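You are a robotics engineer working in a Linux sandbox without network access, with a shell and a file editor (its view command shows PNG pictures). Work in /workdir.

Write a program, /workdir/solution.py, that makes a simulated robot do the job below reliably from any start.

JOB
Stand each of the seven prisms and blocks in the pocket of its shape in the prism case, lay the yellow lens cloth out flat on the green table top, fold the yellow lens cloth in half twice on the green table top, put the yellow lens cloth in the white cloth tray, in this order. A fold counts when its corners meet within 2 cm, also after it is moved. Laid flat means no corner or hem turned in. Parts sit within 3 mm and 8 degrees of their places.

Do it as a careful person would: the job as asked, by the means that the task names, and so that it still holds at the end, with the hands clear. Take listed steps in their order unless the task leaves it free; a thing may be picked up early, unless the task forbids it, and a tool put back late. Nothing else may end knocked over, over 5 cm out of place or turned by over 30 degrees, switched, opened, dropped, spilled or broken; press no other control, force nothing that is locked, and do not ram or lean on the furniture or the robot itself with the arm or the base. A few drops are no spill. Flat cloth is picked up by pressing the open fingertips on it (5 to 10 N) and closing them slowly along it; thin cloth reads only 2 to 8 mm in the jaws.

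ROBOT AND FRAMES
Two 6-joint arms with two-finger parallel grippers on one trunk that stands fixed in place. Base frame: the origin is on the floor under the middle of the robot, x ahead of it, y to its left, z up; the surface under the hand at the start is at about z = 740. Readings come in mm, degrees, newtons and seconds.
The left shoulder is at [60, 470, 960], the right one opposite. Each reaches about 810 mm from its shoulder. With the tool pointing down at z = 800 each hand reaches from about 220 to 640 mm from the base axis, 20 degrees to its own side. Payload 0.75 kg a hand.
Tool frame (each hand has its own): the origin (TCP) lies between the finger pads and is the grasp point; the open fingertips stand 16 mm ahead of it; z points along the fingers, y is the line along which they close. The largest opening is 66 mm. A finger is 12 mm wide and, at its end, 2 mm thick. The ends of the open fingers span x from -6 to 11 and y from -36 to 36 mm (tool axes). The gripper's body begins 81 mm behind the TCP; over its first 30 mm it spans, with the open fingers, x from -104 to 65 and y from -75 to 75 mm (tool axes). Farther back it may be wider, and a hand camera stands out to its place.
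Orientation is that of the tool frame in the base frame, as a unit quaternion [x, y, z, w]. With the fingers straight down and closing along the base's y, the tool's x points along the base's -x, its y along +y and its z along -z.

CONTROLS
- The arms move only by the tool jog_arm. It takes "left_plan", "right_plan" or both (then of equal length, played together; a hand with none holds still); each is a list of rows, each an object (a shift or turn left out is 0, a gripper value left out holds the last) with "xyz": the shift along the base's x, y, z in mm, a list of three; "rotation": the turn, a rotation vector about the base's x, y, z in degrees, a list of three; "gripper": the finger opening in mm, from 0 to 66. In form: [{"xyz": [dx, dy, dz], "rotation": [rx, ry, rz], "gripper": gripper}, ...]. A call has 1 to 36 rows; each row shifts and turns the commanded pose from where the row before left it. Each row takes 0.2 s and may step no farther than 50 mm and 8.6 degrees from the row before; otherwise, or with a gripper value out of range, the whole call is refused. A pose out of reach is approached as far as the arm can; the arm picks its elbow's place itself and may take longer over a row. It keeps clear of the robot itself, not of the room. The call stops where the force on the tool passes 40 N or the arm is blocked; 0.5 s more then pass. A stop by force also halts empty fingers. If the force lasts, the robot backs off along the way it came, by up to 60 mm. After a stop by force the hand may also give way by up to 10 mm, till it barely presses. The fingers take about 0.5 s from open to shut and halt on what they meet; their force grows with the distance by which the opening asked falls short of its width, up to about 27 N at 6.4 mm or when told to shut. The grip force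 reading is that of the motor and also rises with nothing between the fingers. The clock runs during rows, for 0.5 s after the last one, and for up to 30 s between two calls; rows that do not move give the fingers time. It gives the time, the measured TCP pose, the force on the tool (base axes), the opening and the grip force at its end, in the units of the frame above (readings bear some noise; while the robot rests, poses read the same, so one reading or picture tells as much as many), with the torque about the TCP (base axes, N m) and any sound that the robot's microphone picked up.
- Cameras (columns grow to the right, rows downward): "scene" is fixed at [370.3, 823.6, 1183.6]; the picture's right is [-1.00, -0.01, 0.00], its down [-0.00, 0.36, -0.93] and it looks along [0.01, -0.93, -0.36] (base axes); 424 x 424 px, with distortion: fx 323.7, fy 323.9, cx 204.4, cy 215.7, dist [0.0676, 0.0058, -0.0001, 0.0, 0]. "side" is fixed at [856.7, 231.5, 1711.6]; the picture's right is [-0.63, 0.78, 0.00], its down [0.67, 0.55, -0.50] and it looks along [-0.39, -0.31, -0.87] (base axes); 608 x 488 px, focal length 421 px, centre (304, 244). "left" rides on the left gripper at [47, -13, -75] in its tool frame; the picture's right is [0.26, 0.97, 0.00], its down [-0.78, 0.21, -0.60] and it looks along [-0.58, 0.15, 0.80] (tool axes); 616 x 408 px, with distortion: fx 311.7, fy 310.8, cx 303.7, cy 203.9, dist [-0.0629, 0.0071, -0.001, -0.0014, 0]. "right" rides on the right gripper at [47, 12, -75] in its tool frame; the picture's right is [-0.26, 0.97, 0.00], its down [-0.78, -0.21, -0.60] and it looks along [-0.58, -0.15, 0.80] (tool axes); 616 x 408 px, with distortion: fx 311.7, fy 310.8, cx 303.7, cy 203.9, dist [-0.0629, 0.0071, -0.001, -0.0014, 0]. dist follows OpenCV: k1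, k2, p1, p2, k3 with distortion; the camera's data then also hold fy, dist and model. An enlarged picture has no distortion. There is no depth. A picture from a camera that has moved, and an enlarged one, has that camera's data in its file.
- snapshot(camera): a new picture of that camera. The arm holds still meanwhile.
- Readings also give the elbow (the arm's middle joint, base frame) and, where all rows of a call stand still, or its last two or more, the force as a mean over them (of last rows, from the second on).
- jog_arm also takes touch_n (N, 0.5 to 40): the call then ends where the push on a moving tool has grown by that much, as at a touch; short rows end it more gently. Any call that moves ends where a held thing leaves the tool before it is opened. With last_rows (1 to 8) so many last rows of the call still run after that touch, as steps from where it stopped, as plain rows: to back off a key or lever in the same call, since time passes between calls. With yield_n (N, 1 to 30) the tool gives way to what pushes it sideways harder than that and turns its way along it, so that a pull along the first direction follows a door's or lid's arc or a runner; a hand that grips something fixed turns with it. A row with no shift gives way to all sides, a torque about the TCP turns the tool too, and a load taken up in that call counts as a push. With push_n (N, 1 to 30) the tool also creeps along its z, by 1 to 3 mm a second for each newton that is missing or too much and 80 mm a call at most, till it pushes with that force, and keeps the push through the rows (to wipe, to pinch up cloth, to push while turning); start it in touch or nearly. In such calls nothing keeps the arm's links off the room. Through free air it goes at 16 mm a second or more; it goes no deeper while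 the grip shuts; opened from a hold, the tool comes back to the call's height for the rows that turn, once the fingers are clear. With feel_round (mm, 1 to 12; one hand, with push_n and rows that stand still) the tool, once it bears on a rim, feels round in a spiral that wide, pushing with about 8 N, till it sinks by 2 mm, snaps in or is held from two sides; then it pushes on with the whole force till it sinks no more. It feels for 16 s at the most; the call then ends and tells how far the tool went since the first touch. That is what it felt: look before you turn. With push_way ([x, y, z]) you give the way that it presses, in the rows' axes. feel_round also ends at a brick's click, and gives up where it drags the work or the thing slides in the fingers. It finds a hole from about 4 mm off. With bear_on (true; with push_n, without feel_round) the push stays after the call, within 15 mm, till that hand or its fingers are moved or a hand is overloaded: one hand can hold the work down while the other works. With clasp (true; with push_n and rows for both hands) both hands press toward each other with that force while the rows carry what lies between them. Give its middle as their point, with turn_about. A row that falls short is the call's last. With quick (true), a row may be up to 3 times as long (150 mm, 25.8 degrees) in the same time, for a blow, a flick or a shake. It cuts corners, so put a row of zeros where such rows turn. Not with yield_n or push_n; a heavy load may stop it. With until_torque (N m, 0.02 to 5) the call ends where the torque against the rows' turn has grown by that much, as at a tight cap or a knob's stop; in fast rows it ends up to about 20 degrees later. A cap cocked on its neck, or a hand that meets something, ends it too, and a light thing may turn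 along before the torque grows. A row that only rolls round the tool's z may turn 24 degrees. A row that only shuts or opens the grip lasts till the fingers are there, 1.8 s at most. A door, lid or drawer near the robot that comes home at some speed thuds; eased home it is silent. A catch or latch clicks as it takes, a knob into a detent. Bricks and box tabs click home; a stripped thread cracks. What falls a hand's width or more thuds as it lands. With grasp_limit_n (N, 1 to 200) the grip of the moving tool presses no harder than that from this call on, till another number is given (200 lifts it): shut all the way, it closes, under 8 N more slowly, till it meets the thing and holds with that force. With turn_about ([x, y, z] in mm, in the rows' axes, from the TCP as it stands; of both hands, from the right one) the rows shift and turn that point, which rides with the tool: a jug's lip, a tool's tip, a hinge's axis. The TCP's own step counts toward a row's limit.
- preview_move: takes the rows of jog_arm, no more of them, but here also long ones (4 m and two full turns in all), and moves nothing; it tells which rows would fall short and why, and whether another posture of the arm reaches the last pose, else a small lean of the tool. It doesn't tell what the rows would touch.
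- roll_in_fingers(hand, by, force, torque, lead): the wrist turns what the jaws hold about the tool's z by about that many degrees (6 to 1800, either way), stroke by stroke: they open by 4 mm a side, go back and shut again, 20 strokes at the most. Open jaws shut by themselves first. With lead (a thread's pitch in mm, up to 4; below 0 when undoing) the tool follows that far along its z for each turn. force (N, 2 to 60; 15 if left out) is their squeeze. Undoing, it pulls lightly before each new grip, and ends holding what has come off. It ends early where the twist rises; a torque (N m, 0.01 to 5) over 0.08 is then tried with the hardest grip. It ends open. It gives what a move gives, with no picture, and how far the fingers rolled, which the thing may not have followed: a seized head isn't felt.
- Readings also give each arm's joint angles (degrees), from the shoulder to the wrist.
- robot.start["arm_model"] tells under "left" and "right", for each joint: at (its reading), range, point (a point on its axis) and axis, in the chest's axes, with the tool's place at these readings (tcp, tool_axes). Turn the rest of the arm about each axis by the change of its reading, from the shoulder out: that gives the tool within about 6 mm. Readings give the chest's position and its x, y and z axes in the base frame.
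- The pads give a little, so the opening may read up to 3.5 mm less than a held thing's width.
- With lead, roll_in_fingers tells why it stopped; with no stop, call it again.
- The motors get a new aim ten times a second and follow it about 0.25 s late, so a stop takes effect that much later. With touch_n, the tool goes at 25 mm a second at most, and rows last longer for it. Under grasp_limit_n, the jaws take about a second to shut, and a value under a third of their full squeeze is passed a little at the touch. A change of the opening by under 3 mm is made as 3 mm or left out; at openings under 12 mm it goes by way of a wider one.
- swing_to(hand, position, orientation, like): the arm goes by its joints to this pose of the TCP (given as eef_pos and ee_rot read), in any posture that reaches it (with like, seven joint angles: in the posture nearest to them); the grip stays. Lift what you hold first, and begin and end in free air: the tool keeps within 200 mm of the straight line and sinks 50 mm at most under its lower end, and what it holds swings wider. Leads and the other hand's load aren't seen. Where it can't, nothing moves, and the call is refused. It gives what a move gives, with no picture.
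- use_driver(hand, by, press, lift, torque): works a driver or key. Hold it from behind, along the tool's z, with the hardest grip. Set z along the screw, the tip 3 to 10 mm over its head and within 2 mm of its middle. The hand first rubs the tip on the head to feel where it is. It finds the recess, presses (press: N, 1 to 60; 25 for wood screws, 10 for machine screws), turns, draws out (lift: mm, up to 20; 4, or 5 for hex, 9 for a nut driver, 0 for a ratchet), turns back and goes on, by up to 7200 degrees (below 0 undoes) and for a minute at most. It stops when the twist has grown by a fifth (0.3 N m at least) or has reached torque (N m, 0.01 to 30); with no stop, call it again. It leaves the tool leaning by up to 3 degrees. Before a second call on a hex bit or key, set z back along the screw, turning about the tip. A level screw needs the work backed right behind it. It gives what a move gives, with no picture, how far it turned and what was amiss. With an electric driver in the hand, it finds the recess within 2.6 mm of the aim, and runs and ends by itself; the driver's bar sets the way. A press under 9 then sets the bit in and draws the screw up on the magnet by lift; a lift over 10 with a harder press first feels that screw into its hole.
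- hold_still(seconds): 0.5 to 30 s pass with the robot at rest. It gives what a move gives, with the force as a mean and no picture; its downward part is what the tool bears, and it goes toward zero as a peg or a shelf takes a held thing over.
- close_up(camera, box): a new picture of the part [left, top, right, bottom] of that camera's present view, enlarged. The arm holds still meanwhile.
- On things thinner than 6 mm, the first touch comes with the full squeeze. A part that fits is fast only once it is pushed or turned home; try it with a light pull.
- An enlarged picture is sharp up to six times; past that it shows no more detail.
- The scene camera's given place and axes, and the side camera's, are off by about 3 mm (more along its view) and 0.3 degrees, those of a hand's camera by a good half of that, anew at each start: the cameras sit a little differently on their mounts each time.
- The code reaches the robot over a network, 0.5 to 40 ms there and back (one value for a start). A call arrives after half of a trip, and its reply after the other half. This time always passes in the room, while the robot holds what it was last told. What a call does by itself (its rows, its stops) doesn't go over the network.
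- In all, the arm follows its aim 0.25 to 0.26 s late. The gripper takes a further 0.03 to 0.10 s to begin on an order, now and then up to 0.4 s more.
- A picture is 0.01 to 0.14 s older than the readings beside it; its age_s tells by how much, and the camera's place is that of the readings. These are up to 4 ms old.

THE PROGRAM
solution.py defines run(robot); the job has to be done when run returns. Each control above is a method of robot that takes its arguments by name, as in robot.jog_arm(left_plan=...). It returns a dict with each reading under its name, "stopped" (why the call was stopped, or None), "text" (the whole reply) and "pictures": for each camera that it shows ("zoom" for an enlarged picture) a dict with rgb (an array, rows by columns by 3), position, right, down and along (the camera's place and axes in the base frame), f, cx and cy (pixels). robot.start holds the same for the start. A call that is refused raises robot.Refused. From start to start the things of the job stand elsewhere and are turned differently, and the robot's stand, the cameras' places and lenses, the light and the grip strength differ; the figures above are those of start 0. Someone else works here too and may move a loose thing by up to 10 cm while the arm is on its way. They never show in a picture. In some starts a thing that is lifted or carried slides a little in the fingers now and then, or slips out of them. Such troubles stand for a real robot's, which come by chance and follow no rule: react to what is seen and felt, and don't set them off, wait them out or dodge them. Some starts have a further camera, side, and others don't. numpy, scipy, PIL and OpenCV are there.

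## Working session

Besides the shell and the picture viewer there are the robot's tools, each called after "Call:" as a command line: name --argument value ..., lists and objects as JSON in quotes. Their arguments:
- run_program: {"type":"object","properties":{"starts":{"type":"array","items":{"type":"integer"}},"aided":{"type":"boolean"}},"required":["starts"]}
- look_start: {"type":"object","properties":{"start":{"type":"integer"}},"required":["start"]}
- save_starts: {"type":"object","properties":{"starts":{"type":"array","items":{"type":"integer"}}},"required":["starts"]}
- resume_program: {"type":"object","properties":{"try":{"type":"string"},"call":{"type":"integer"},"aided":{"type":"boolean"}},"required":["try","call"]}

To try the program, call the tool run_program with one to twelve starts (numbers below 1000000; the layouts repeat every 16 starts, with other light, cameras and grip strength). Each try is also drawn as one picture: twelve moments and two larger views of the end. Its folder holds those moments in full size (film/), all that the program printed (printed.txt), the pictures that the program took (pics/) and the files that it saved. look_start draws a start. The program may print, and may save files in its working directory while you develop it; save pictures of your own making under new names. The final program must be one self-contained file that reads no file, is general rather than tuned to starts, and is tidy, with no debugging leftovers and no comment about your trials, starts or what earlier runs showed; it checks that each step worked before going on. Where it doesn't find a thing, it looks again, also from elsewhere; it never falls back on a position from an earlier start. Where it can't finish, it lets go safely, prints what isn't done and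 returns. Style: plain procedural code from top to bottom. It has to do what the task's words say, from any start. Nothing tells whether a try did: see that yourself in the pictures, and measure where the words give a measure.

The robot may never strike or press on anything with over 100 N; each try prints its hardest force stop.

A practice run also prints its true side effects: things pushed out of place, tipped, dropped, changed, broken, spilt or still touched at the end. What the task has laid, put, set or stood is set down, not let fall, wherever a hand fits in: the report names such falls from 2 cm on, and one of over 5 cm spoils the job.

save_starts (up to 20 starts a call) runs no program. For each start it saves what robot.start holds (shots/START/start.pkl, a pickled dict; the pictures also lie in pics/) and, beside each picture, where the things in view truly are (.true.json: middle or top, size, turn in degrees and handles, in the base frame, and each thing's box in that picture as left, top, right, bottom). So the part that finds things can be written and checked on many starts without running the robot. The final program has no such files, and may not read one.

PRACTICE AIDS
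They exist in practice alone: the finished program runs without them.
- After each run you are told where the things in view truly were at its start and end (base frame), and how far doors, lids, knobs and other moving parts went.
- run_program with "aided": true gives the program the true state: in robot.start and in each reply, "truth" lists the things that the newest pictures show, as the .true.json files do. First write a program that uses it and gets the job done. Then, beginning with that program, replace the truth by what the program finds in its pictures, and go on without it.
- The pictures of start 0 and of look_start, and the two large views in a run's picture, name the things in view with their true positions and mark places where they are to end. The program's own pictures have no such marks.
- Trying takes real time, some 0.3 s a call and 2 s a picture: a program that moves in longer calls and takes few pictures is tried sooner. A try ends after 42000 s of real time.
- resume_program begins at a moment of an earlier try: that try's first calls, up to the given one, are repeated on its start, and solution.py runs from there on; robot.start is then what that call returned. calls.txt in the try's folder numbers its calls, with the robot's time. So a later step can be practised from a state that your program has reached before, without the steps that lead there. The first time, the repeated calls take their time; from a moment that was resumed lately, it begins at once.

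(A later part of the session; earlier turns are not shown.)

Call:
run_program --starts '[32,33,34,35,36,37,38,39,40,41,46,47]' --aided true

```text
start 32: the program ran to its end; ended at 819 s after 435 calls; force stops 1, the hardest at 48 N; side effects: optics tray was pushed out of place; picture: runs/109_start32/film.png
truly, at the start (base frame, mm): prism case middle [592.0, 110.0, 749.0], turned -123.0 degrees; triangular prism middle [319.0, 67.0, 759.0], turned 80.0 degrees; half round block middle [307.0, 275.0, 761.0], turned -98.0 degrees; right angle prism middle [370.0, 285.0, 761.0], turned -80.0 degrees; oblong block middle [303.0, 195.0, 761.0], turned -10.0 degrees; round rod lens middle [398.0, 50.0, 753.0], turned 7.0 degrees; splitter cube middle [365.0, 228.0, 761.0], turned -70.0 degrees; trapezoid prism middle [421.0, 179.0, 755.0], turned -93.0 degrees; yellow lens cloth middle [595.0, -417.0, 765.0], its own corners [[605.0, -320.0, 741.0], [604.0, -425.0, 740.0], [601.0, -554.0, 741.0], [546.0, -415.0, 761.0]], 20% lying open; green table top top [635.0, 150.0, 740.0], turned -90.0 degrees; white cloth tray inside top [376.0, -453.0, 743.0], turned -86.0 degrees; black pad middle [335.0, 200.0, 743.0], turned -90.0 degrees; white cloth tray middle [376.0, -453.0, 752.0], turned -86.0 degrees
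truly, at the end (base frame, mm): prism case middle [592.0, 110.0, 749.0], turned -123.0 degrees; triangular prism middle [319.0, 67.0, 759.0], turned 80.0 degrees; half round block middle [307.0, 275.0, 761.0], turned -98.0 degrees; right angle prism middle [370.0, 285.0, 761.0], turned -80.0 degrees; oblong block middle [303.0, 195.0, 761.0], turned -10.0 degrees; round rod lens middle [398.0, 50.0, 753.0], turned 7.0 degrees; splitter cube middle [365.0, 228.0, 761.0], turned -70.0 degrees; trapezoid prism middle [421.0, 179.0, 755.0], turned -93.0 degrees; yellow lens cloth middle [405.0, -596.0, 748.0], its own corners [[351.0, -524.0, 754.0], [343.0, -526.0, 757.0], [343.0, -522.0, 748.0], [341.0, -525.0, 745.0]], 25% lying open; green table top top [635.0, 150.0, 740.0], turned -90.0 degrees; white cloth tray inside top [388.0, -608.0, 743.0], turned -84.0 degrees; white cloth tray middle [388.0, -608.0, 752.0], turned -84.0 degrees; black pad middle [335.0, 200.0, 743.0], turned -90.0 degrees; blue t-shirt middle [587.0, 722.0, 784.0], its own corners (two of the hem, then the upper outer ends) [[493.0, 714.0, 743.0], [598.0, 741.0, 742.0], [507.0, 593.0, 752.0], [518.0, 782.0, 741.0]], the middle of its top edge [698.0, 690.0, 745.0], 12% lying open

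start 33: the program ran to its end; ended at 1013 s after 497 calls; force stops 0; side effects: optics tray was pushed out of place; picture: runs/109_start33/film.png
truly, at the start (base frame, mm): prism case middle [589.0, 359.0, 749.0], turned -54.0 degrees; triangular prism middle [312.0, 317.0, 761.0], turned -65.0 degrees; half round block middle [307.0, 475.0, 761.0], turned -98.0 degrees; right angle prism middle [387.0, 527.0, 761.0], turned 12.0 degrees; oblong block middle [303.0, 395.0, 761.0], turned -10.0 degrees; round rod lens middle [398.0, 250.0, 755.0], turned 97.0 degrees; splitter cube middle [365.0, 428.0, 761.0], turned -70.0 degrees; trapezoid prism middle [383.0, 337.0, 761.0], turned 130.0 degrees; yellow lens cloth middle [562.0, -253.0, 755.0], its own corners [[566.0, -176.0, 741.0], [595.0, -231.0, 742.0], [619.0, -382.0, 741.0], [512.0, -257.0, 745.0]], 23% lying open; green table top top [635.0, 350.0, 740.0], turned -90.0 degrees; white cloth tray inside top [383.0, -244.0, 743.0], turned -106.0 degrees; white cloth tray middle [383.0, -244.0, 752.0], turned -106.0 degrees; black pad middle [335.0, 400.0, 743.0], turned -90.0 degrees
truly, at the end (base frame, mm): prism case middle [589.0, 359.0, 749.0], turned -54.0 degrees; triangular prism middle [312.0, 317.0, 761.0], turned -65.0 degrees; half round block middle [307.0, 475.0, 761.0], turned -98.0 degrees; right angle prism middle [387.0, 527.0, 761.0], turned 12.0 degrees; oblong block middle [303.0, 395.0, 761.0], turned -10.0 degrees; round rod lens middle [398.0, 250.0, 755.0], turned 97.0 degrees; splitter cube middle [365.0, 428.0, 761.0], turned -70.0 degrees; trapezoid prism middle [383.0, 337.0, 761.0], turned 130.0 degrees; yellow lens cloth middle [424.0, 4.0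, 742.0], its own corners [[572.0, 144.0, 741.0], [282.0, 142.0, 741.0], [278.0, -140.0, 747.0], [569.0, -135.0, 741.0]], 96% lying open; green table top top [635.0, 350.0, 740.0], turned -90.0 degrees; white cloth tray inside top [360.0, -431.0, 743.0], turned -108.0 degrees; black pad middle [335.0, 400.0, 743.0], turned -90.0 degrees; white cloth tray middle [360.0, -431.0, 752.0], turned -108.0 degrees
EXC ck']>LIMIT+100 and world.get('phase')=='spread': raise RuntimeError('time')
                                                                              ^^^^^^^^^^^^^^^^^^^^^^^^^^
RuntimeError: time

start 34: the program ran to its end; ended at 752 s after 398 calls; force stops 0; side effects: optics tray was pushed out of place; picture: runs/109_start34/film.png
truly, at the start (base frame, mm): prism case middle [595.0, 148.0, 749.0], turned 59.0 degrees; triangular prism middle [310.0, 96.0, 761.0], turned 166.0 degrees; half round block middle [312.0, 303.0, 761.0], turned 87.0 degrees; right angle prism middle [392.0, 304.0, 761.0], turned 145.0 degrees; oblong block middle [308.0, 196.0, 761.0], turned -10.0 degrees; round rod lens middle [400.0, 104.0, 761.0], turned -106.0 degrees; splitter cube middle [359.0, 234.0, 761.0], turned 96.0 degrees; trapezoid prism middle [388.0, 161.0, 761.0], turned 113.0 degrees; yellow lens cloth middle [555.0, -416.0, 763.0], its own corners [[520.0, -325.0, 741.0], [560.0, -422.0, 740.0], [642.0, -512.0, 741.0], [488.0, -449.0, 762.0]], 21% lying open; green table top top [635.0, 150.0, 740.0], turned -90.0 degrees; white cloth tray inside top [369.0, -392.0, 743.0], turned -79.0 degrees; white cloth tray middle [369.0, -392.0, 752.0], turned -79.0 degrees; black pad middle [340.0, 201.0, 743.0], turned -90.0 degrees
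truly, at the end (base frame, mm): prism case middle [595.0, 148.0, 749.0], turned 59.0 degrees; triangular prism middle [310.0, 96.0, 761.0], turned 166.0 degrees; half round block middle [312.0, 303.0, 761.0], turned 87.0 degrees; right angle prism middle [392.0, 304.0, 761.0], turned 145.0 degrees; oblong block middle [308.0, 196.0, 761.0], turned -10.0 degrees; round rod lens middle [400.0, 104.0, 761.0], turned -106.0 degrees; splitter cube middle [359.0, 234.0, 761.0], turned 96.0 degrees; trapezoid prism middle [388.0, 161.0, 761.0], turned 113.0 degrees; yellow lens cloth middle [405.0, -560.0, 748.0], its own corners [[338.0, -494.0, 747.0], [334.0, -499.0, 746.0], [341.0, -499.0, 754.0], [341.0, -489.0, 745.0]], 26% lying open; green table top top [635.0, 150.0, 740.0], turned -90.0 degrees; white cloth tray inside top [385.0, -575.0, 743.0], turned -79.0 degrees; white cloth tray middle [385.0, -575.0, 752.0], turned -79.0 degrees; black pad middle [340.0, 201.0, 743.0], turned -90.0 degrees; blue t-shirt middle [587.0, 723.0, 784.0], its own corners (two of the hem, then the upper outer ends) [[493.0, 714.0, 743.0], [597.0, 741.0, 742.0], [506.0, 594.0, 752.0], [518.0, 782.0, 741.0]], the middle of its top edge [697.0, 690.0, 745.0], 12% lying open

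start 35: the program ran to its end; ended at 1014 s after 504 calls; force stops 1, the hardest at 52 N; side effects: optics tray was pushed out of place; picture: runs/109_start35/film.png
truly, at the start (base frame, mm): prism case middle [593.0, 361.0, 749.0], turned 171.0 degrees; triangular prism middle [308.0, 332.0, 761.0], turned -164.0 degrees; half round block middle [307.0, 475.0, 761.0], turned -98.0 degrees; right angle prism middle [384.0, 513.0, 761.0], turned -52.0 degrees; oblong block middle [303.0, 395.0, 761.0], turned -10.0 degrees; round rod lens middle [385.0, 339.0, 761.0], turned 2.0 degrees; splitter cube middle [365.0, 428.0, 761.0], turned -70.0 degrees; trapezoid prism middle [410.0, 398.0, 757.0], turned -96.0 degrees; yellow lens cloth middle [576.0, -271.0, 758.0], its own corners [[520.0, -188.0, 741.0], [578.0, -225.0, 741.0], [642.0, -384.0, 741.0], [526.0, -318.0, 741.0]], 24% lying open; green table top top [635.0, 350.0, 740.0], turned -90.0 degrees; white cloth tray inside top [384.0, -163.0, 743.0], turned -104.0 degrees; white cloth tray middle [384.0, -163.0, 752.0], turned -104.0 degrees; black pad middle [335.0, 400.0, 743.0], turned -90.0 degrees
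truly, at the end (base frame, mm): prism case middle [593.0, 361.0, 749.0], turned 171.0 degrees; triangular prism middle [308.0, 332.0, 761.0], turned -164.0 degrees; half round block middle [307.0, 475.0, 761.0], turned -98.0 degrees; right angle prism middle [384.0, 513.0, 761.0], turned -52.0 degrees; oblong block middle [303.0, 395.0, 761.0], turned -10.0 degrees; round rod lens middle [385.0, 339.0, 761.0], turned 2.0 degrees; splitter cube middle [365.0, 428.0, 761.0], turned -70.0 degrees; trapezoid prism middle [410.0, 398.0, 757.0], turned -96.0 degrees; yellow lens cloth middle [429.0, -2.0, 741.0], its own corners [[581.0, -140.0, 742.0], [297.0, -148.0, 748.0], [278.0, 140.0, 741.0], [534.0, 93.0, 741.0]], 96% lying open; green table top top [635.0, 350.0, 740.0], turned -90.0 degrees; white cloth tray inside top [361.0, -424.0, 743.0], turned -105.0 degrees; black pad middle [335.0, 400.0, 743.0], turned -90.0 degrees; white cloth tray middle [361.0, -424.0, 752.0], turned -105.0 degrees
EXC ck']>LIMIT+100 and world.get('phase')=='spread': raise RuntimeError('time')
                                                                              ^^^^^^^^^^^^^^^^^^^^^^^^^^
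RuntimeError: time

start 36: the program ran to its end; ended at 1132 s after 583 calls; force stops 0; side effects: optics tray was pushed out of place; picture: runs/109_start36/film.png
truly, at the start (base frame, mm): prism case middle [584.0, 200.0, 749.0], turned -50.0 degrees; triangular prism middle [313.0, 132.0, 761.0], turned -165.0 degrees; half round block middle [294.0, 276.0, 761.0], turned -88.0 degrees; right angle prism middle [357.0, 328.0, 761.0], turned -38.0 degrees; oblong block middle [303.0, 211.0, 761.0], turned -8.0 degrees; round rod lens middle [381.0, 122.0, 761.0], turned -80.0 degrees; splitter cube middle [359.0, 240.0, 761.0], turned -60.0 degrees; trapezoid prism middle [370.0, 178.0, 761.0], turned -92.0 degrees; yellow lens cloth middle [596.0, -466.0, 757.0], its own corners [[605.0, -364.0, 743.0], [602.0, -464.0, 741.0], [629.0, -601.0, 741.0], [539.0, -517.0, 753.0]], 22% lying open; green table top top [635.0, 150.0, 740.0], turned -90.0 degrees; white cloth tray inside top [385.0, -420.0, 743.0], turned -83.0 degrees; black pad middle [334.0, 207.0, 743.0], turned -80.0 degrees; white cloth tray middle [385.0, -420.0, 752.0], turned -83.0 degrees
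truly, at the end (base frame, mm): prism case middle [584.0, 200.0, 749.0], turned -50.0 degrees; triangular prism middle [313.0, 132.0, 761.0], turned -165.0 degrees; half round block middle [294.0, 276.0, 761.0], turned -88.0 degrees; right angle prism middle [357.0, 328.0, 761.0], turned -38.0 degrees; oblong block middle [303.0, 211.0, 761.0], turned -8.0 degrees; round rod lens middle [381.0, 122.0, 761.0], turned -80.0 degrees; splitter cube middle [359.0, 240.0, 761.0], turned -60.0 degrees; trapezoid prism middle [370.0, 178.0, 761.0], turned -92.0 degrees; yellow lens cloth middle [414.0, -521.0, 749.0], its own corners [[347.0, -454.0, 747.0], [344.0, -459.0, 746.0], [360.0, -450.0, 752.0], [355.0, -452.0, 748.0]], 25% lying open; green table top top [635.0, 150.0, 740.0], turned -90.0 degrees; white cloth tray inside top [389.0, -534.0, 743.0], turned -84.0 degrees; white cloth tray middle [389.0, -534.0, 752.0], turned -84.0 degrees; black pad middle [334.0, 207.0, 743.0], turned -80.0 degrees; blue t-shirt middle [587.0, 722.0, 784.0], its own corners (two of the hem, then the upper outer ends) [[493.0, 714.0, 743.0], [598.0, 741.0, 742.0], [507.0, 593.0, 752.0], [518.0, 782.0, 741.0]], the middle of its top edge [698.0, 690.0, 745.0], 12% lying open

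start 37: the program ran to its end; ended at 1009 s after 509 calls; force stops 0; side effects: optics tray was pushed out of place; picture: runs/109_start37/film.png
truly, at the start (base frame, mm): prism case middle [575.0, 342.0, 749.0], turned 96.0 degrees; triangular prism middle [302.0, 299.0, 761.0], turned -60.0 degrees; half round block middle [307.0, 475.0, 761.0], turned -98.0 degrees; right angle prism middle [348.0, 543.0, 758.0], turned 105.0 degrees; oblong block middle [300.0, 366.0, 761.0], turned -161.0 degrees; round rod lens middle [375.0, 251.0, 753.0], turned -180.0 degrees; splitter cube middle [413.0, 430.0, 758.0], turned -81.0 degrees; trapezoid prism middle [366.0, 344.0, 761.0], turned -5.0 degrees; yellow lens cloth middle [595.0, -212.0, 760.0], its own corners [[570.0, -127.0, 741.0], [598.0, -208.0, 740.0], [661.0, -331.0, 741.0], [571.0, -242.0, 765.0]], 19% lying open; green table top top [635.0, 350.0, 740.0], turned -90.0 degrees; white cloth tray inside top [394.0, -195.0, 743.0], turned -98.0 degrees; black pad middle [335.0, 400.0, 743.0], turned -90.0 degrees; white cloth tray middle [394.0, -195.0, 752.0], turned -98.0 degrees
truly, at the end (base frame, mm): prism case middle [575.0, 342.0, 749.0], turned 96.0 degrees; triangular prism middle [302.0, 299.0, 761.0], turned -60.0 degrees; half round block middle [307.0, 475.0, 761.0], turned -98.0 degrees; right angle prism middle [348.0, 543.0, 758.0], turned 105.0 degrees; oblong block middle [300.0, 366.0, 761.0], turned -161.0 degrees; round rod lens middle [375.0, 251.0, 753.0], turned -180.0 degrees; splitter cube middle [413.0, 430.0, 758.0], turned -81.0 degrees; trapezoid prism middle [366.0, 344.0, 761.0], turned -5.0 degrees; yellow lens cloth middle [433.0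, -28.0, 742.0], its own corners [[293.0, 120.0, 741.0], [579.0, 99.0, 748.0], [541.0, -172.0, 751.0], [290.0, -135.0, 741.0]], 90% lying open; green table top top [635.0, 350.0, 740.0], turned -90.0 degrees; white cloth tray inside top [380.0, -435.0, 743.0], turned -99.0 degrees; white cloth tray middle [380.0, -435.0, 752.0], turned -99.0 degrees; black pad middle [335.0, 400.0, 743.0], turned -90.0 degrees
EXC ck']>LIMIT+100 and world.get('phase')=='spread': raise RuntimeError('time')
                                                                              ^^^^^^^^^^^^^^^^^^^^^^^^^^
RuntimeError: time

start 38: the program ran to its end; ended at 1040 s after 557 calls; force stops 0; side effects: optics tray was pushed out of place; picture: runs/109_start38/film.png
truly, at the start (base frame, mm): prism case middle [563.0, 422.0, 749.0], turned 102.0 degrees; triangular prism middle [301.0, 303.0, 761.0], turned -25.0 degrees; half round block middle [306.0, 475.0, 761.0], turned -98.0 degrees; right angle prism middle [384.0, 506.0, 761.0], turned -7.0 degrees; oblong block middle [303.0, 395.0, 761.0], turned -10.0 degrees; round rod lens middle [394.0, 251.0, 755.0], turned 120.0 degrees; splitter cube middle [365.0, 428.0, 761.0], turned -70.0 degrees; trapezoid prism middle [387.0, 361.0, 761.0], turned -44.0 degrees; yellow lens cloth middle [612.0, -292.0, 757.0], its own corners [[560.0, -193.0, 741.0], [637.0, -259.0, 741.0], [694.0, -429.0, 741.0], [574.0, -267.0, 763.0]], 22% lying open; green table top top [635.0, 350.0, 740.0], turned -90.0 degrees; white cloth tray inside top [380.0, -208.0, 743.0], turned -76.0 degrees; white cloth tray middle [380.0, -208.0, 752.0], turned -76.0 degrees; black pad middle [335.0, 400.0, 743.0], turned -90.0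 degrees
truly, at the end (base frame, mm): prism case middle [563.0, 422.0, 749.0], turned 102.0 degrees; triangular prism middle [301.0, 303.0, 761.0], turned -25.0 degrees; half round block middle [306.0, 475.0, 761.0], turned -98.0 degrees; right angle prism middle [384.0, 506.0, 761.0], turned -7.0 degrees; oblong block middle [303.0, 395.0, 761.0], turned -10.0 degrees; round rod lens middle [394.0, 251.0, 755.0], turned 120.0 degrees; splitter cube middle [365.0, 428.0, 761.0], turned -70.0 degrees; trapezoid prism middle [387.0, 361.0, 761.0], turned -44.0 degrees; yellow lens cloth middle [410.0, -4.0, 742.0], its own corners [[301.0, 121.0, 741.0], [291.0, -118.0, 760.0], [554.0, -148.0, 741.0], [533.0, 135.0, 744.0]], 91% lying open; green table top top [635.0, 350.0, 740.0], turned -90.0 degrees; white cloth tray inside top [401.0, -427.0, 743.0], turned -76.0 degrees; black pad middle [335.0, 400.0, 743.0], turned -90.0 degrees; white cloth tray middle [401.0, -427.0, 752.0], turned -76.0 degrees
EXC ck']>LIMIT+100 and world.get('phase')=='spread': raise RuntimeError('time')
                                                                              ^^^^^^^^^^^^^^^^^^^^^^^^^^
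RuntimeError: time

start 39: the program ran to its end; ended at 806 s after 415 calls; force stops 0; side effects: optics tray was pushed out of place; picture: runs/109_start39/film.png
truly, at the start (base frame, mm): prism case middle [563.0, 272.0, 749.0], turned 98.0 degrees; triangular prism middle [318.0, 314.0, 761.0], turned -59.0 degrees; half round block middle [296.0, 469.0, 761.0], turned -92.0 degrees; right angle prism middle [358.0, 486.0, 761.0], turned -74.0 degrees; oblong block middle [300.0, 374.0, 761.0], turned -44.0 degrees; round rod lens middle [384.0, 281.0, 761.0], turned 101.0 degrees; splitter cube middle [359.0, 429.0, 761.0], turned -64.0 degrees; trapezoid prism middle [365.0, 367.0, 761.0], turned -96.0 degrees; yellow lens cloth middle [584.0, -218.0, 763.0], its own corners [[542.0, -127.0, 741.0], [592.0, -215.0, 740.0], [653.0, -335.0, 741.0], [535.0, -246.0, 741.0]], 20% lying open; green table top top [635.0, 350.0, 740.0], turned -90.0 degrees; white cloth tray inside top [376.0, -202.0, 743.0], turned -100.0 degrees; black pad middle [332.0, 398.0, 743.0], turned -84.0 degrees; white cloth tray middle [376.0, -202.0, 752.0], turned -100.0 degrees
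truly, at the end (base frame, mm): prism case middle [563.0, 272.0, 749.0], turned 98.0 degrees; triangular prism middle [318.0, 314.0, 761.0], turned -59.0 degrees; half round block middle [296.0, 469.0, 761.0], turned -92.0 degrees; right angle prism middle [358.0, 486.0, 761.0], turned -74.0 degrees; oblong block middle [300.0, 374.0, 761.0], turned -44.0 degrees; round rod lens middle [384.0, 281.0, 761.0], turned 101.0 degrees; splitter cube middle [359.0, 429.0, 761.0], turned -64.0 degrees; trapezoid prism middle [365.0, 367.0, 761.0], turned -96.0 degrees; yellow lens cloth middle [379.0, -484.0, 747.0], its own corners [[340.0, -409.0, 753.0], [329.0, -398.0, 745.0], [327.0, -400.0, 746.0], [333.0, -406.0, 748.0]], 26% lying open; green table top top [635.0, 350.0, 740.0], turned -90.0 degrees; white cloth tray inside top [361.0, -498.0, 743.0], turned -99.0 degrees; white cloth tray middle [361.0, -498.0, 752.0], turned -99.0 degrees; black pad middle [332.0, 398.0, 743.0], turned -84.0 degrees

start 40: the program ran to its end; ended at 1028 s after 497 calls; force stops 0; side effects: optics tray was pushed out of place; picture: runs/109_start40/film.png
truly, at the start (base frame, mm): prism case middle [551.0, 357.0, 749.0], turned 96.0 degrees; triangular prism middle [317.0, 320.0, 761.0], turned -65.0 degrees; half round block middle [310.0, 477.0, 761.0], turned -98.0 degrees; right angle prism middle [403.0, 532.0, 760.0], turned 130.0 degrees; oblong block middle [307.0, 398.0, 761.0], turned -10.0 degrees; round rod lens middle [372.0, 311.0, 761.0], turned -90.0 degrees; splitter cube middle [373.0, 450.0, 761.0], turned 51.0 degrees; trapezoid prism middle [385.0, 394.0, 761.0], turned -141.0 degrees; yellow lens cloth middle [597.0,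 -279.0, 757.0], its own corners [[603.0, -200.0, 741.0], [621.0, -272.0, 741.0], [589.0, -413.0, 742.0], [564.0, -297.0, 766.0]], 19% lying open; green table top top [635.0, 350.0, 740.0], turned -90.0 degrees; white cloth tray inside top [393.0, -221.0, 743.0], turned -102.0 degrees; black pad middle [339.0, 403.0, 743.0], turned -90.0 degrees; white cloth tray middle [393.0, -221.0, 752.0], turned -102.0 degrees
truly, at the end (base frame, mm): prism case middle [551.0, 357.0, 749.0], turned 96.0 degrees; triangular prism middle [317.0, 320.0, 761.0], turned -65.0 degrees; half round block middle [310.0, 477.0, 761.0], turned -98.0 degrees; right angle prism middle [403.0, 532.0, 760.0], turned 130.0 degrees; oblong block middle [307.0, 398.0, 761.0], turned -10.0 degrees; round rod lens middle [372.0, 311.0, 761.0], turned -90.0 degrees; splitter cube middle [373.0, 450.0, 761.0], turned 51.0 degrees; trapezoid prism middle [385.0, 394.0, 761.0], turned -141.0 degrees; yellow lens cloth middle [427.0, 1.0, 742.0], its own corners [[571.0, -151.0, 742.0], [286.0, -135.0, 743.0], [286.0, 150.0, 744.0], [571.0, 138.0, 741.0]], 96% lying open; green table top top [635.0, 350.0, 740.0], turned -90.0 degrees; white cloth tray inside top [374.0, -424.0, 743.0], turned -103.0 degrees; white cloth tray middle [374.0, -424.0, 752.0], turned -103.0 degrees; black pad middle [339.0, 403.0, 743.0], turned -90.0 degrees
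EXC ck']>LIMIT+100 and world.get('phase')=='spread': raise RuntimeError('time')
                                                                              ^^^^^^^^^^^^^^^^^^^^^^^^^^
RuntimeError: time

start 41: the program ran to its end; ended at 1006 s after 500 calls; force stops 0; side effects: optics tray was pushed out of place; picture: runs/109_start41/film.png
truly, at the start (base frame, mm): prism case middle [569.0, 392.0, 749.0], turned -59.0 degrees; triangular prism middle [315.0, 281.0, 761.0], turned 114.0 degrees; half round block middle [309.0, 476.0, 761.0], turned -99.0 degrees; right angle prism middle [373.0, 485.0, 761.0], turned -81.0 degrees; oblong block middle [304.0, 396.0, 761.0], turned -11.0 degrees; round rod lens middle [386.0, 278.0, 761.0], turned 14.0 degrees; splitter cube middle [367.0, 428.0, 761.0], turned -71.0 degrees; trapezoid prism middle [366.0, 366.0, 761.0], turned -103.0 degrees; yellow lens cloth middle [656.0, -263.0, 757.0], its own corners [[602.0, -205.0, 741.0], [672.0, -231.0, 741.0], [726.0, -388.0, 741.0], [670.0, -214.0, 746.0]], 20% lying open; green table top top [635.0, 350.0, 740.0], turned -90.0 degrees; white cloth tray inside top [387.0, -147.0, 743.0], turned -72.0 degrees; white cloth tray middle [387.0, -147.0, 752.0], turned -72.0 degrees; black pad middle [337.0, 400.0, 743.0], turned -91.0 degrees
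truly, at the end (base frame, mm): prism case middle [569.0, 392.0, 749.0], turned -59.0 degrees; triangular prism middle [315.0, 281.0, 761.0], turned 114.0 degrees; half round block middle [309.0, 476.0, 761.0], turned -99.0 degrees; right angle prism middle [373.0, 485.0, 761.0], turned -81.0 degrees; oblong block middle [304.0, 396.0, 761.0], turned -11.0 degrees; round rod lens middle [386.0, 278.0, 761.0], turned 14.0 degrees; splitter cube middle [367.0, 428.0, 761.0], turned -71.0 degrees; trapezoid prism middle [366.0, 366.0, 761.0], turned -103.0 degrees; yellow lens cloth middle [403.0, -58.0, 744.0], its own corners [[551.0, -109.0, 741.0], [524.0, -115.0, 748.0], [279.0, -132.0, 767.0], [266.0, -136.0, 744.0]], 44% lying open; green table top top [635.0, 350.0, 740.0], turned -90.0 degrees; white cloth tray inside top [442.0, -433.0, 743.0], turned -63.0 degrees

start 46: the program ran to its end; ended at 1020 s after 485 calls; force stops 0; side effects: optics tray was pushed out of place; picture: runs/109_start46/film.png
truly, at the start (base frame, mm): prism case middle [533.0, 256.0, 749.0], turned -65.0 degrees; triangular prism middle [250.0, 103.0, 749.0], turned 161.0 degrees; half round block middle [281.0, 357.0, 761.0], turned -74.0 degrees; right angle prism middle [346.0, 351.0, 761.0], turned -27.0 degrees; oblong block middle [253.0, 245.0, 761.0], turned -10.0 degrees; round rod lens middle [319.0, 104.0, 755.0], turned -153.0 degrees; splitter cube middle [361.0, 260.0, 758.0], turned -177.0 degrees; trapezoid prism middle [332.0, 203.0, 761.0], turned 172.0 degrees; yellow lens cloth middle [538.0, -396.0, 760.0], its own corners [[531.0, -311.0, 741.0], [566.0, -400.0, 744.0], [564.0, -526.0, 741.0], [509.0, -399.0, 760.0]],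 19% lying open; green table top top [585.0, 200.0, 740.0], turned -90.0 degrees; white cloth tray inside top [339.0, -387.0, 743.0], turned -101.0 degrees; black pad middle [285.0, 250.0, 743.0], turned -90.0 degrees; white cloth tray middle [339.0, -387.0, 752.0], turned -101.0 degrees
truly, at the end (base frame, mm): prism case middle [533.0, 256.0, 749.0], turned -65.0 degrees; triangular prism middle [250.0, 103.0, 749.0], turned 161.0 degrees; half round block middle [281.0, 357.0, 761.0], turned -74.0 degrees; right angle prism middle [346.0, 351.0, 761.0], turned -27.0 degrees; oblong block middle [253.0, 245.0, 761.0], turned -10.0 degrees; round rod lens middle [319.0, 104.0, 755.0], turned -153.0 degrees; splitter cube middle [361.0, 260.0, 758.0], turned -177.0 degrees; trapezoid prism middle [332.0, 203.0, 761.0], turned 172.0 degrees; yellow lens cloth middle [432.0, -115.0, 741.0], its own corners [[576.0, 35.0, 741.0], [544.0, -226.0, 741.0], [290.0, -264.0, 743.0], [285.0, 28.0, 750.0]], 100% lying open; green table top top [585.0, 200.0, 740.0], turned -90.0 degrees; white cloth tray inside top [348.0, -534.0, 743.0], turned -101.0 degrees; black pad middle [285.0, 250.0, 743.0], turned -90.0 degrees; white cloth tray middle [348.0, -534.0, 752.0], turned -101.0 degrees
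EXC ck']>LIMIT+100 and world.get('phase')=='spread': raise RuntimeError('time')
                                                                              ^^^^^^^^^^^^^^^^^^^^^^^^^^
RuntimeError: time

start 47: the program ran to its end; ended at 842 s after 441 calls; force stops 0; side effects: optics tray was pushed out of place; picture: runs/109_start47/film.png
truly, at the start (base frame, mm): prism case middle [567.0, 135.0, 749.0], turned 54.0 degrees; triangular prism middle [310.0, 92.0, 761.0], turned -5.0 degrees; half round block middle [298.0, 269.0, 761.0], turned -97.0 degrees; right angle prism middle [362.0, 280.0, 761.0], turned -79.0 degrees; oblong block middle [292.0, 347.0, 751.0], turned -97.0 degrees; round rod lens middle [388.0, 43.0, 753.0], turned 1.0 degrees; splitter cube middle [412.0, 233.0, 752.0], turned 103.0 degrees; trapezoid prism middle [358.0, 161.0, 761.0], turned -101.0 degrees; yellow lens cloth middle [588.0, -404.0, 755.0], its own corners [[531.0, -339.0, 741.0], [600.0, -397.0, 741.0], [668.0, -513.0, 741.0], [558.0, -409.0, 772.0]], 20% lying open; green table top top [635.0, 150.0, 740.0], turned -90.0 degrees; white cloth tray inside top [393.0, -432.0, 743.0], turned -97.0 degrees; black pad middle [328.0, 195.0, 743.0], turned -89.0 degrees; white cloth tray middle [393.0, -432.0, 752.0], turned -97.0 degrees
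truly, at the end (base frame, mm): prism case middle [567.0, 135.0, 749.0], turned 54.0 degrees; triangular prism middle [310.0, 92.0, 761.0], turned -5.0 degrees; half round block middle [298.0, 269.0, 761.0], turned -97.0 degrees; right angle prism middle [362.0, 280.0, 761.0], turned -79.0 degrees; oblong block middle [292.0, 347.0, 751.0], turned -97.0 degrees; round rod lens middle [388.0, 43.0, 753.0], turned 1.0 degrees; splitter cube middle [412.0, 233.0, 752.0], turned 103.0 degrees; trapezoid prism middle [358.0, 161.0, 761.0], turned -101.0 degrees; yellow lens cloth middle [424.0, -105.0, 751.0], its own corners [[459.0, -51.0, 746.0], [260.0, -84.0, 742.0], [457.0, -32.0, 751.0], [472.0, -164.0, 741.0]], 40% lying open; green table top top [635.0, 150.0, 740.0], turned -90.0 degrees; white cloth tray inside top [389.0, -607.0, 743.0], turned -96.0 degrees; black pad middle [328.0, 195.0, 743.0], turned -89.0 degrees; white cloth tray middle [389.0, -607.0, 752.0], turned -96.0 degrees
```

```bash
cd /workdir; for r in runs/109_*; do echo "== $r"; grep -E "RES flat|REL peek|OUT|STOPPED" $r/out.txt | sed 's/  */ /g; s/REL peek //; s/max [0-9]* \[\]//; s/|r//' | cut -c1-110; done
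```

```text
== runs/109_start32
[185 369s] RES flat 
[306 586s] strip  0:+0 +1 z0 1:+0 +0 z1
[314 596s] strip  2:-8 +8 z3 3:-3 -1 z0
[360 669s] STOPPED jog_arm stopped in row 8 (right hand): the force on the tool passed its limit at 48 N (the 
[403 755s] packet  0:+5 +7 z11 1:+3 +4 z11 2:+0 +7 z2 3:+5 +1 z0
[435 819s] tray  0:+11 +0 z13 1:+7 -7 z16 2:+4 -4 z7 3:+5 -8 z4
[435 819s] OUT None
== runs/109_start33
[161 338s] RES flat 
[239 498s] strip  2:+2 +2 z0 3:+7 +8 z2
[247 509s] strip  0:+8 -3 z6 1:+11 -5 z0
[297 605s] packet  0:+25 +12 z2 1:+31 +11 z0 2:+20 +4 z9 3:+22 -9 z7
[330 667s] tray  0:+17 +15 z10 1:+15 +18 z5 2:+17 +9 z15 3:+18 -8 z12
[330 667s] OUT None
[399 795s] STOPPED jog_arm stopped in row 4 (left hand): the held thing left the tool; the commanded pose is n
 if not spread_cloth(): log('OUT0 fail'); break
== runs/109_start34
[145 260s] STOPPED jog_arm stopped in row 3 (right hand): the held thing left the tool; the commanded pose is 
[223 425s] RES flat 
[305 581s] strip  1:+1 -3 z4 2:-1 +3 z4
[313 592s] strip  0:+4 +5 z2 3:+5 +11 z0
[366 691s] packet  0:+13 +8 z2 1:+12 +0 z0 2:+15 -1 z9 3:+15 +14 z0
[398 752s] tray  0:+6 -1 z6 1:+7 -7 z5 2:+12 -3 z13 3:+5 +5 z4
[398 752s] OUT None
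== runs/109_start35
[129 263s] RES flat 
[210 418s] strip  0:+8 -4 z6 1:+24 +23 z0
[218 430s] strip  2:+11 -5 z0 3:+2 -2 z5
[229 445s] STOPPED jog_arm stopped in row 10 (right hand): the force on the tool passed its limit at 52 N (the
[328 657s] packet  0:+5 +13 z2 1:+25 +2 z21 2:+20 -8 z0 3:+13 +8 z1
[362 717s] tray  0:+0 +8 z6 1:+23 +3 z21 2:+14 -10 z4 3:+5 +1 z7
[362 717s] OUT None
 if not spread_cloth(): log('OUT0 fail'); break
== runs/109_start36
[87 149s] STOPPED jog_arm stopped in row 9 (right hand): the held thing left the tool; the commanded pose is n
[209 390s] STOPPED jog_arm stopped in row 1 (left hand): the held thing left the tool; the commanded pose is n
[415 812s] RES flat 
[497 969s] strip  1:+8 -3 z11 2:+7 -2 z4
[501 976s] strip  0:+0 -3 z5 3:+5 -1 z3
[552 1072s] packet  0:+10 -1 z0 1:+10 -6 z0 2:+12 +0 z4 3:+15 +4 z0
[583 1132s] tray  0:+7 +6 z6 1:+9 +1 z5 2:+14 +18 z11 3:+12 +13 z7
[583 1132s] OUT None
== runs/109_start37
[167 323s] RES flat 
[247 474s] strip  1:+9 -8 z1 2:+6 -6 z0
[251 481s] strip  0:-2 -7 z1 3:+4 -6 z1
[301 578s] packet  0:+3 -12 z1 1:+5 -3 z11 2:+7 -5 z16 3:+10 -9 z0
[333 638s] tray  0:+10 +0 z5 1:+13 +9 z15 2:+14 +10 z20 3:+13 +4 z4
[333 638s] OUT None
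[421 813s] STOPPED jog_arm stopped in row 5 (left hand): the held thing left the tool; the commanded pose is n
 if not spread_cloth(): log('OUT0 fail'); break
== runs/109_start38
[125 251s] RES flat 
[206 402s] strip  1:+5 -7 z9 2:+1 +0 z3
[210 410s] strip  0:+2 -3 z1 3:+9 +2 z0
[236 451s] OUT the second fold
[428 809s] STOPPED jog_arm stopped in row 2 (right hand): the held thing left the tool; the commanded pose is 
 if not spread_cloth(): log('OUT0 fail'); break
== runs/109_start39
[63 120s] STOPPED jog_arm stopped in row 4 (right hand): the held thing left the tool; the commanded pose is n
[249 494s] RES flat 
[329 646s] strip  0:-4 +7 z2 3:-1 +6 z10
[333 654s] strip  1:+4 +6 z0 2:+5 +3 z2
[383 746s] packet  0:+18 +14 z8 1:+9 +4 z0 2:+10 +1 z1 3:+12 +6 z2
[415 806s] tray  0:+9 +2 z12 1:-6 -2 z4 2:-5 -5 z5 3:+3 -3 z7
[415 806s] OUT None
== runs/109_start40
[173 365s] RES flat 
[255 519s] strip  0:+1 -1 z0 1:+0 +0 z0
[259 526s] strip  2:+25 +16 z0 3:+11 +1 z0
[310 623s] packet  0:+14 -4 z8 1:+17 +8 z14 2:+34 +16 z0 3:+16 +0 z0
[341 682s] tray  0:+6 -2 z12 1:+12 +11 z13 2:+7 +1 z4 3:+10 +3 z5
[341 682s] OUT None
 if not spread_cloth(): log('OUT0 fail'); break
== runs/109_start41
[160 334s] RES flat 
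[239 488s] strip  0:+1 +1 z0 3:+4 -5 z0
[247 500s] strip  1:+4 +7 z11 2:-4 -3 z1
[298 597s] packet  0:+12 -8 z7 1:+17 +10 z6 2:+14 +4 z0 3:+15 +4 z11
[330 661s] tray  0:+9 -13 z10 1:+17 +14 z12 2:+11 +9 z4 3:+23 +5 z12
[330 661s] OUT None
[465 954s] RES flat 
[500 1006s] OUT the first fold
== runs/109_start46
 if not spread_cloth(): log('OUT0 fail'); break
== runs/109_start47
[63 106s] STOPPED jog_arm stopped in row 4 (right hand): the held thing left the tool; the commanded pose is n
[152 273s] STOPPED jog_arm stopped in row 2 (right hand): the held thing left the tool; the commanded pose is 
[435 824s] STOPPED jog_arm stopped in row 1 (right hand): the held thing left the tool; the commanded pose is 
[441 842s] OUT0 fail
```

```bash
cd /workdir && for b in 097 100 104 107 108 109; do echo -n "$b: "; for r in runs/${b}_*; do grep -m1 "RES flat" $r/out.txt | sed 's/\[[0-9]* //; s/s\].*//' | tr '\n' ' '; done; echo; done; for s in 46 47; do echo == $s; grep -E "STATE|FLATTEN|CHOSE|SEE|scrape|swivel|NO " runs/109_start$s/out.txt | grep -v "^.*SEE area 0.[89]" | sed 's/  */ /g; s/(\[\[.*//' | cut -c1-150 | head -75; done
```

```text
097: 540 398 310 365 361 277 414 300 381 265 634 338 
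100: 
104: 335 302 262 356 271 517 279 329 526 421 414 
107: 294 280 340 314 337 371 586 594 333 
108: 331 236 284 260 418 316 360 516 308 434 361 
109: 369 338 425 263 812 323 251 494 365 334 
== 46
[56 104s] SEE area 0.16 [ 39. 238. 51. 218.] 34.51 
[56 104s] CHOSE {'right': ([570.0, -520.0], 13)}
[69 137s] SEE area 0.37 [261. 152. 233. 135.] 43.02 
[69 137s] CHOSE {'left': ([351.0, -100.0], 6), 'right': ([556.0, -206.0], 18)}
[90 172s] SEE area 0.37 [265. 141. 236. 132.] 35.02 
[90 172s] CHOSE {'left': ([426.0, 24.0], 32), 'right': ([657.0, -105.0], 15)}
[110 210s] SEE area 0.46 [163. 255. 136. 277.] 16.60 
[110 210s] CHOSE {'left': ([417.0, -47.0], 9), 'right': ([560.0, -259.0], 31)}
[127 236s] NO PLAN
[133 249s] SEE area 0.69 [282. 301. 127. 216.] 33.73 
[133 249s] CHOSE {'left': ([327.0, 71.0], 21), 'right': ([533.0, -126.0], 9)}
[151 284s] STATE 0.94 t18 | d 7 z 2 s 9 b12 | d 4 z 6 s 5 b 7 | d 1 z 1 s 6 b 2 | d38 z 1 s18 b51 [284 283 288 286] [ 447 -133] 10
[151 284s] FLATTEN [1 0 1 1] [0 0 0 0] [(0, 3), (1, 2)]
[161 312s] STATE 0.94 t18 | d 7 z 2 s 8 b15 | d 4 z 7 s 2 b 8 | d 2 z 1 s 7 b 3 | d40 z 1 s17 b48 [281 283 289 290] [ 447 -133] 10
[161 312s] FLATTEN [1 0 1 1] [0 0 0 0] [(0, 3)]
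[172 341s] STATE 0.96 t10 | d 2 z 1 s 4 b 8 | d 3 z 7 s 2 b 7 | d 2 z 1 s 7 b 5 | d43 z 1 s20 b48 [278 282 293 296] [ 460 -142] 12
[172 341s] FLATTEN [0 0 1 1] [0 0 0 0] []
[184 368s] swivel () -> True open 49.6 49.6
[187 370s] STATE 0.94 t16 | d 4 z 6 s 2 b 1 | d 4 z 1 s 6 b 6 | d36 z 1 s17 b51 | d 2 z 1 s 6 b 6 [290 266 288 286] [ 423 -122] -2
[187 370s] FLATTEN [1 1 1 0] [0 0 0 0] []
[187 370s] scrape () -> False open 65.6 65.6
[190 372s] STATE 0.94 t16 | d 4 z 6 s 2 b 0 | d 4 z 1 s 6 b 6 | d36 z 1 s18 b54 | d 2 z 1 s 6 b 5 [290 266 287 285] [ 423 -122] -2
[190 372s] CHOSE {'left': ([560.0, 17.0], 7), 'right': ([565.0, -265.0], 22)}
[220 422s] STATE 0.97 t11 | d 3 z11 s 0 b 2 | d 1 z 1 s 5 b 8 | d43 z 1 s24 b49 | d 5 z 1 s10 b17 [287 290 286 289] [ 433 -124] 2
[220 422s] FLATTEN [0 1 1 1] [0 0 0 0] [(0, 3), (1, 2)]
[232 453s] STATE 0.97 t11 | d 3 z11 s-2 b 1 | d 0 z 1 s 3 b 0 | d42 z 1 s24 b49 | d 5 z 1 s10 b19 [287 292 286 288] [ 433 -124] 2
[232 453s] FLATTEN [0 1 1 1] [0 0 0 0] [(0, 3)]
[243 482s] STATE 0.97 t10 | d 2 z10 s-3 b 0 | d 0 z 1 s 4 b 3 | d42 z 1 s24 b49 | d 6 z 1 s 4 b 9 [288 292 287 288] [ 434 -125] 2
[243 482s] FLATTEN [0 1 1 0] [0 0 0 0] []
[243 482s] scrape () -> False open 66.0 65.8
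[246 483s] STATE 0.97 t10 | d 3 z10 s-3 b-1 | d 1 z 1 s 3 b 2 | d42 z 1 s25 b48 | d 5 z 1 s 6 b11 [287 293 288 287] [ 434 -124] 1
[246 483s] CHOSE {'left': ([573.0, 27.0], 13), 'right': ([287.0, 16.0], 5)}
[264 520s] STATE 0.98 t13 | d 6 z 1 s 5 b 8 | d 2 z13 s 5 b12 | d 2 z 3 s 4 b 4 | d46 z 1 s23 b56 [291 290 291 289] [ 433 -112] 2
[264 520s] FLATTEN [0 0 1 1] [0 0 0 0] [(0, 3), (1, 2)]
[273 548s] STATE 0.98 t11 | d 7 z 1 s 4 b 7 | d 5 z11 s 4 b 9 | d 2 z 2 s 4 b 4 | d46 z 1 s22 b54 [290 290 290 290] [ 433 -112] 2
[273 548s] FLATTEN [0 0 1 1] [0 0 0 0] [(0, 3)]
[284 578s] STATE 0.99 t11 | d 5 z 1 s 3 b 4 | d 4 z11 s 4 b10 | d 2 z 1 s 4 b 4 | d48 z 1 s23 b55 [288 290 293 291] [ 434 -111] 3
[284 578s] FLATTEN [0 0 1 1] [0 0 0 0] []
[296 604s] swivel () -> True open 50.0 50.0
[299 607s] STATE 0.95 t16 | d 7 z11 s 0 b 0 | d 2 z 1 s 3 b 5 | d41 z 1 s21 b53 | d 2 z 1 s 7 b 7 [293 268 287 293] [ 425 -113] 1
[299 607s] FLATTEN [1 1 1 0] [0 0 0 0] []
[299 607s] scrape () -> False open 66.0 66.0
[302 608s] STATE 0.95 t16 | d 7 z11 s 0 b 2 | d 2 z 1 s 3 b 4 | d41 z 1 s21 b53 | d 2 z 1 s 7 b 5 [293 268 286 292] [ 424 -113] 1
[302 608s] CHOSE {'left': ([558.0, 39.0], 4), 'right': ([572.0, -250.0], 20)}
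[322 644s] STATE 0.97 t16 | d 5 z16 s 0 b 0 | d 2 z 1 s 4 b 3 | d45 z 1 s25 b53 | d 6 z 3 s 7 b11 [289 291 289 286] [ 433 -113] 1
[322 644s] FLATTEN [0 1 1 0] [0 0 0 0] [(0, 3), (1, 2)]
[333 673s] STATE 0.97 t16 | d 6 z16 s-2 b 0 | d 2 z 1 s 5 b 5 | d46 z 1 s27 b54 | d 5 z 3 s 6 b10 [288 292 290 286] [ 433 -113] 2
[333 673s] FLATTEN [0 1 1 0] [0 0 0 0] [(0, 3)]
[344 702s] STATE 0.98 t11 | d 2 z10 s-2 b 0 | d 3 z 1 s 6 b 4 | d45 z 1 s26 b53 | d 2 z 1 s 7 b12 [288 292 290 287] [ 436 -114] 2
[344 702s] FLATTEN [0 1 1 0] [0 0 0 0] []
[344 702s] scrape () -> False open 65.8 65.6
[347 703s] STATE 0.98 t11 | d 2 z10 s-1 b-1 | d 2 z 1 s 6 b 7 | d46 z 1 s26 b52 | d 2 z 1 s 7 b11 [288 293 290 287] [ 436 -115] 2
[347 703s] CHOSE {'left': ([571.0, 34.0], 8), 'right': ([287.0, 23.0], 19)}
[365 741s] STATE 0.96 t14 | d 4 z 1 s 6 b 6 | d 2 z14 s 6 b14 | d 3 z 4 s 0 b 3 | d50 z 1 s26 b55 [291 282 285 294] [ 430 -114] -2
[365 741s] FLATTEN [0 0 1 1] [0 0 0 0] [(0, 3), (1, 2)]
[376 772s] STATE 0.98 t11 | d 4 z 1 s 5 b 7 | d 3 z 9 s 3 b10 | d 2 z 1 s 5 b 5 | d50 z 1 s25 b54 [289 286 288 294] [ 429 -114] -2
[376 772s] FLATTEN [0 0 1 1] [0 0 0 0] [(0, 3)]
[386 801s] STATE 0.98 t11 | d 6 z 1 s 5 b 4 | d 2 z 9 s 4 b11 | d 2 z 1 s 4 b 4 | d51 z 1 s25 b51 [289 286 289 293] [ 429 -115] -2
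[386 801s] FLATTEN [0 0 1 1] [0 0 0 0] []
[397 826s] swivel () -> True open 50.0 49.8
[400 828s] STATE 0.94 t15 | d 6 z 8 s 0 b 4 | d 1 z 1 s 3 b 4 | d45 z 1 s25 b56 | d 3 z 1 s 8 b 7 [290 270 290 288] [ 427 -118] -1
[400 828s] FLATTEN [0 1 1 0] [0 0 0 0] []
[400 828s] scrape () -> False open 66.0 66.0
[403 830s] STATE 0.94 t15 | d 6 z 8 s 0 b 3 | d 2 z 1 s 2 b 1 | d45 z 1 s25 b56 | d 2 z 1 s 6 b 4 [291 269 289 287] [ 427 -118] 0
[403 830s] CHOSE {'left': ([568.0, 28.0], 13), 'right': ([284.0, 19.0], 7)}
[421 867s] STATE 0.97 t12 | d 4 z 1 s 3 b 3 | d 6 z12 s 7 b12 | d 5 z 3 s 0 b 1 | d48 z 1 s25 b56 [288 291 290 291] [ 431 -105] 3
[421 867s] FLATTEN [0 0 1 1] [0 0 0 0] [(0, 3), (1, 2)]
[431 896s] STATE 0.98 t10 | d 4 z 1 s 4 b 5 | d 5 z10 s 5 b10 | d 2 z 3 s 4 b 6 | d49 z 1 s26 b57 [287 289 292 294] [ 430 -105] 2
[431 896s] FLATTEN [0 0 1 1] [0 0 0 0] [(0, 3)]
[442 926s] STATE 0.98 t10 | d 5 z 1 s 3 b 3 | d 4 z10 s 5 b 8 | d 3 z 3 s 4 b 4 | d50 z 1 s24 b53 [287 289 291 294] [ 432 -106] 2
[442 926s] FLATTEN [0 0 1 1] [0 0 0 0] []
[454 952s] swivel () -> True open 49.6 50.0
[457 954s] STATE 0.96 t14 | d 4 z10 s 0 b 0 | d 0 z 3 s 4 b 5 | d44 z 1 s24 b53 | d 2 z 1 s 6 b 8 [292 277 288 288] [ 429 -117] -1
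[457 954s] FLATTEN [0 1 1 0] [0 0 0 0] []
[457 954s] scrape () -> False open 65.6 66.0
== 47
[55 94s] SEE area 0.17 [ 35. 248. 37. 238.] 47.83 
[55 94s] CHOSE {'right': ([689.0, -498.0], 7)}
[66 112s] SEE area 0.17 [ 9. 250. 34. 248.] 54.61 
[66 112s] CHOSE {'right': ([676.0, -515.0], 14)}
[81 150s] SEE area 0.35 [310. 169. 261. 60.] 25.80 
[81 150s] CHOSE {'left': ([368.0, 11.0], 5), 'right': ([399.0, -147.0], 35)}
[102 181s] NO PLAN
[102 181s] NO PLAN
[108 196s] STATE 0.88 t25 | d 4 z 1 s 3 b 4 | d32 z13 s27 b17 | d48 z 1 s 8 b27 | d 1 z 4 s 5 b 5 [307 296 221 288] [ 375 -237] -13
[108 196s] CHOSE {'left': ([256.0, -74.0], 68), 'right': ([527.0, -126.0], 4)}
[120 218s] NO PLAN
[120 218s] NO PLAN
[120 218s] NO PLAN
[120 218s] NO PLAN
[120 218s] NO PLAN
[120 218s] NO PLAN
[123 225s] NO PLAN
[123 225s] NO PLAN
[123 225s] NO PLAN
[123 225s] NO PLAN
[123 225s] NO PLAN
[123 225s] NO PLAN
[123 225s] NO PLAN
[123 225s] NO PLAN
[123 225s] NO PLAN
[123 225s] NO PLAN
[123 225s] NO PLAN
[123 225s] NO PLAN
[123 225s] NO PLAN
[123 225s] NO PLAN
[123 225s] NO PLAN
[123 225s] NO PLAN
[123 225s] NO PLAN
[123 225s] NO PLAN
[123 225s] NO PLAN
[123 225s] NO PLAN
[123 225s] NO PLAN
[123 225s] NO PLAN
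[123 225s] NO PLAN
[123 225s] NO PLAN
[123 225s] NO PLAN
[123 225s] NO PLAN
[123 225s] NO PLAN
[129 243s] SEE area 0.20 [132. 152. 97. 117.] 22.99 
[129 243s] CHOSE {'left': ([273.0, -44.0], 9), 'right': ([356.0, -206.0], 52)}
[152 274s] NO PLAN
[155 282s] NO PLAN
[155 282s] NO PLAN
[155 282s] NO PLAN
[155 282s] NO PLAN
[155 282s] NO PLAN
[155 282s] NO PLAN
[155 282s] NO PLAN
[155 282s] NO PLAN
[155 282s] NO PLAN
[155 282s] NO PLAN
[155 282s] NO PLAN
[155 282s] NO PLAN
[155 282s] NO PLAN
[155 282s] NO PLAN
[155 282s] NO PLAN
[155 282s] NO PLAN
[155 282s] NO PLAN
[155 282s] NO PLAN
[155 282s] NO PLAN
[155 282s] NO PLAN
[155 282s] NO PLAN
[155 282s] NO PLAN
[155 282s] NO PLAN
[155 282s] NO PLAN
[155 282s] NO PLAN
[155 282s] NO PLAN
[155 282s] NO PLAN
[162 300s] SEE area 0.18 [135. 66. 184. 94.] 26.64 
[162 300s] CHOSE {'left': ([323.0, -154.0], 26), 'right': ([521.0, -121.0], 33)}
```

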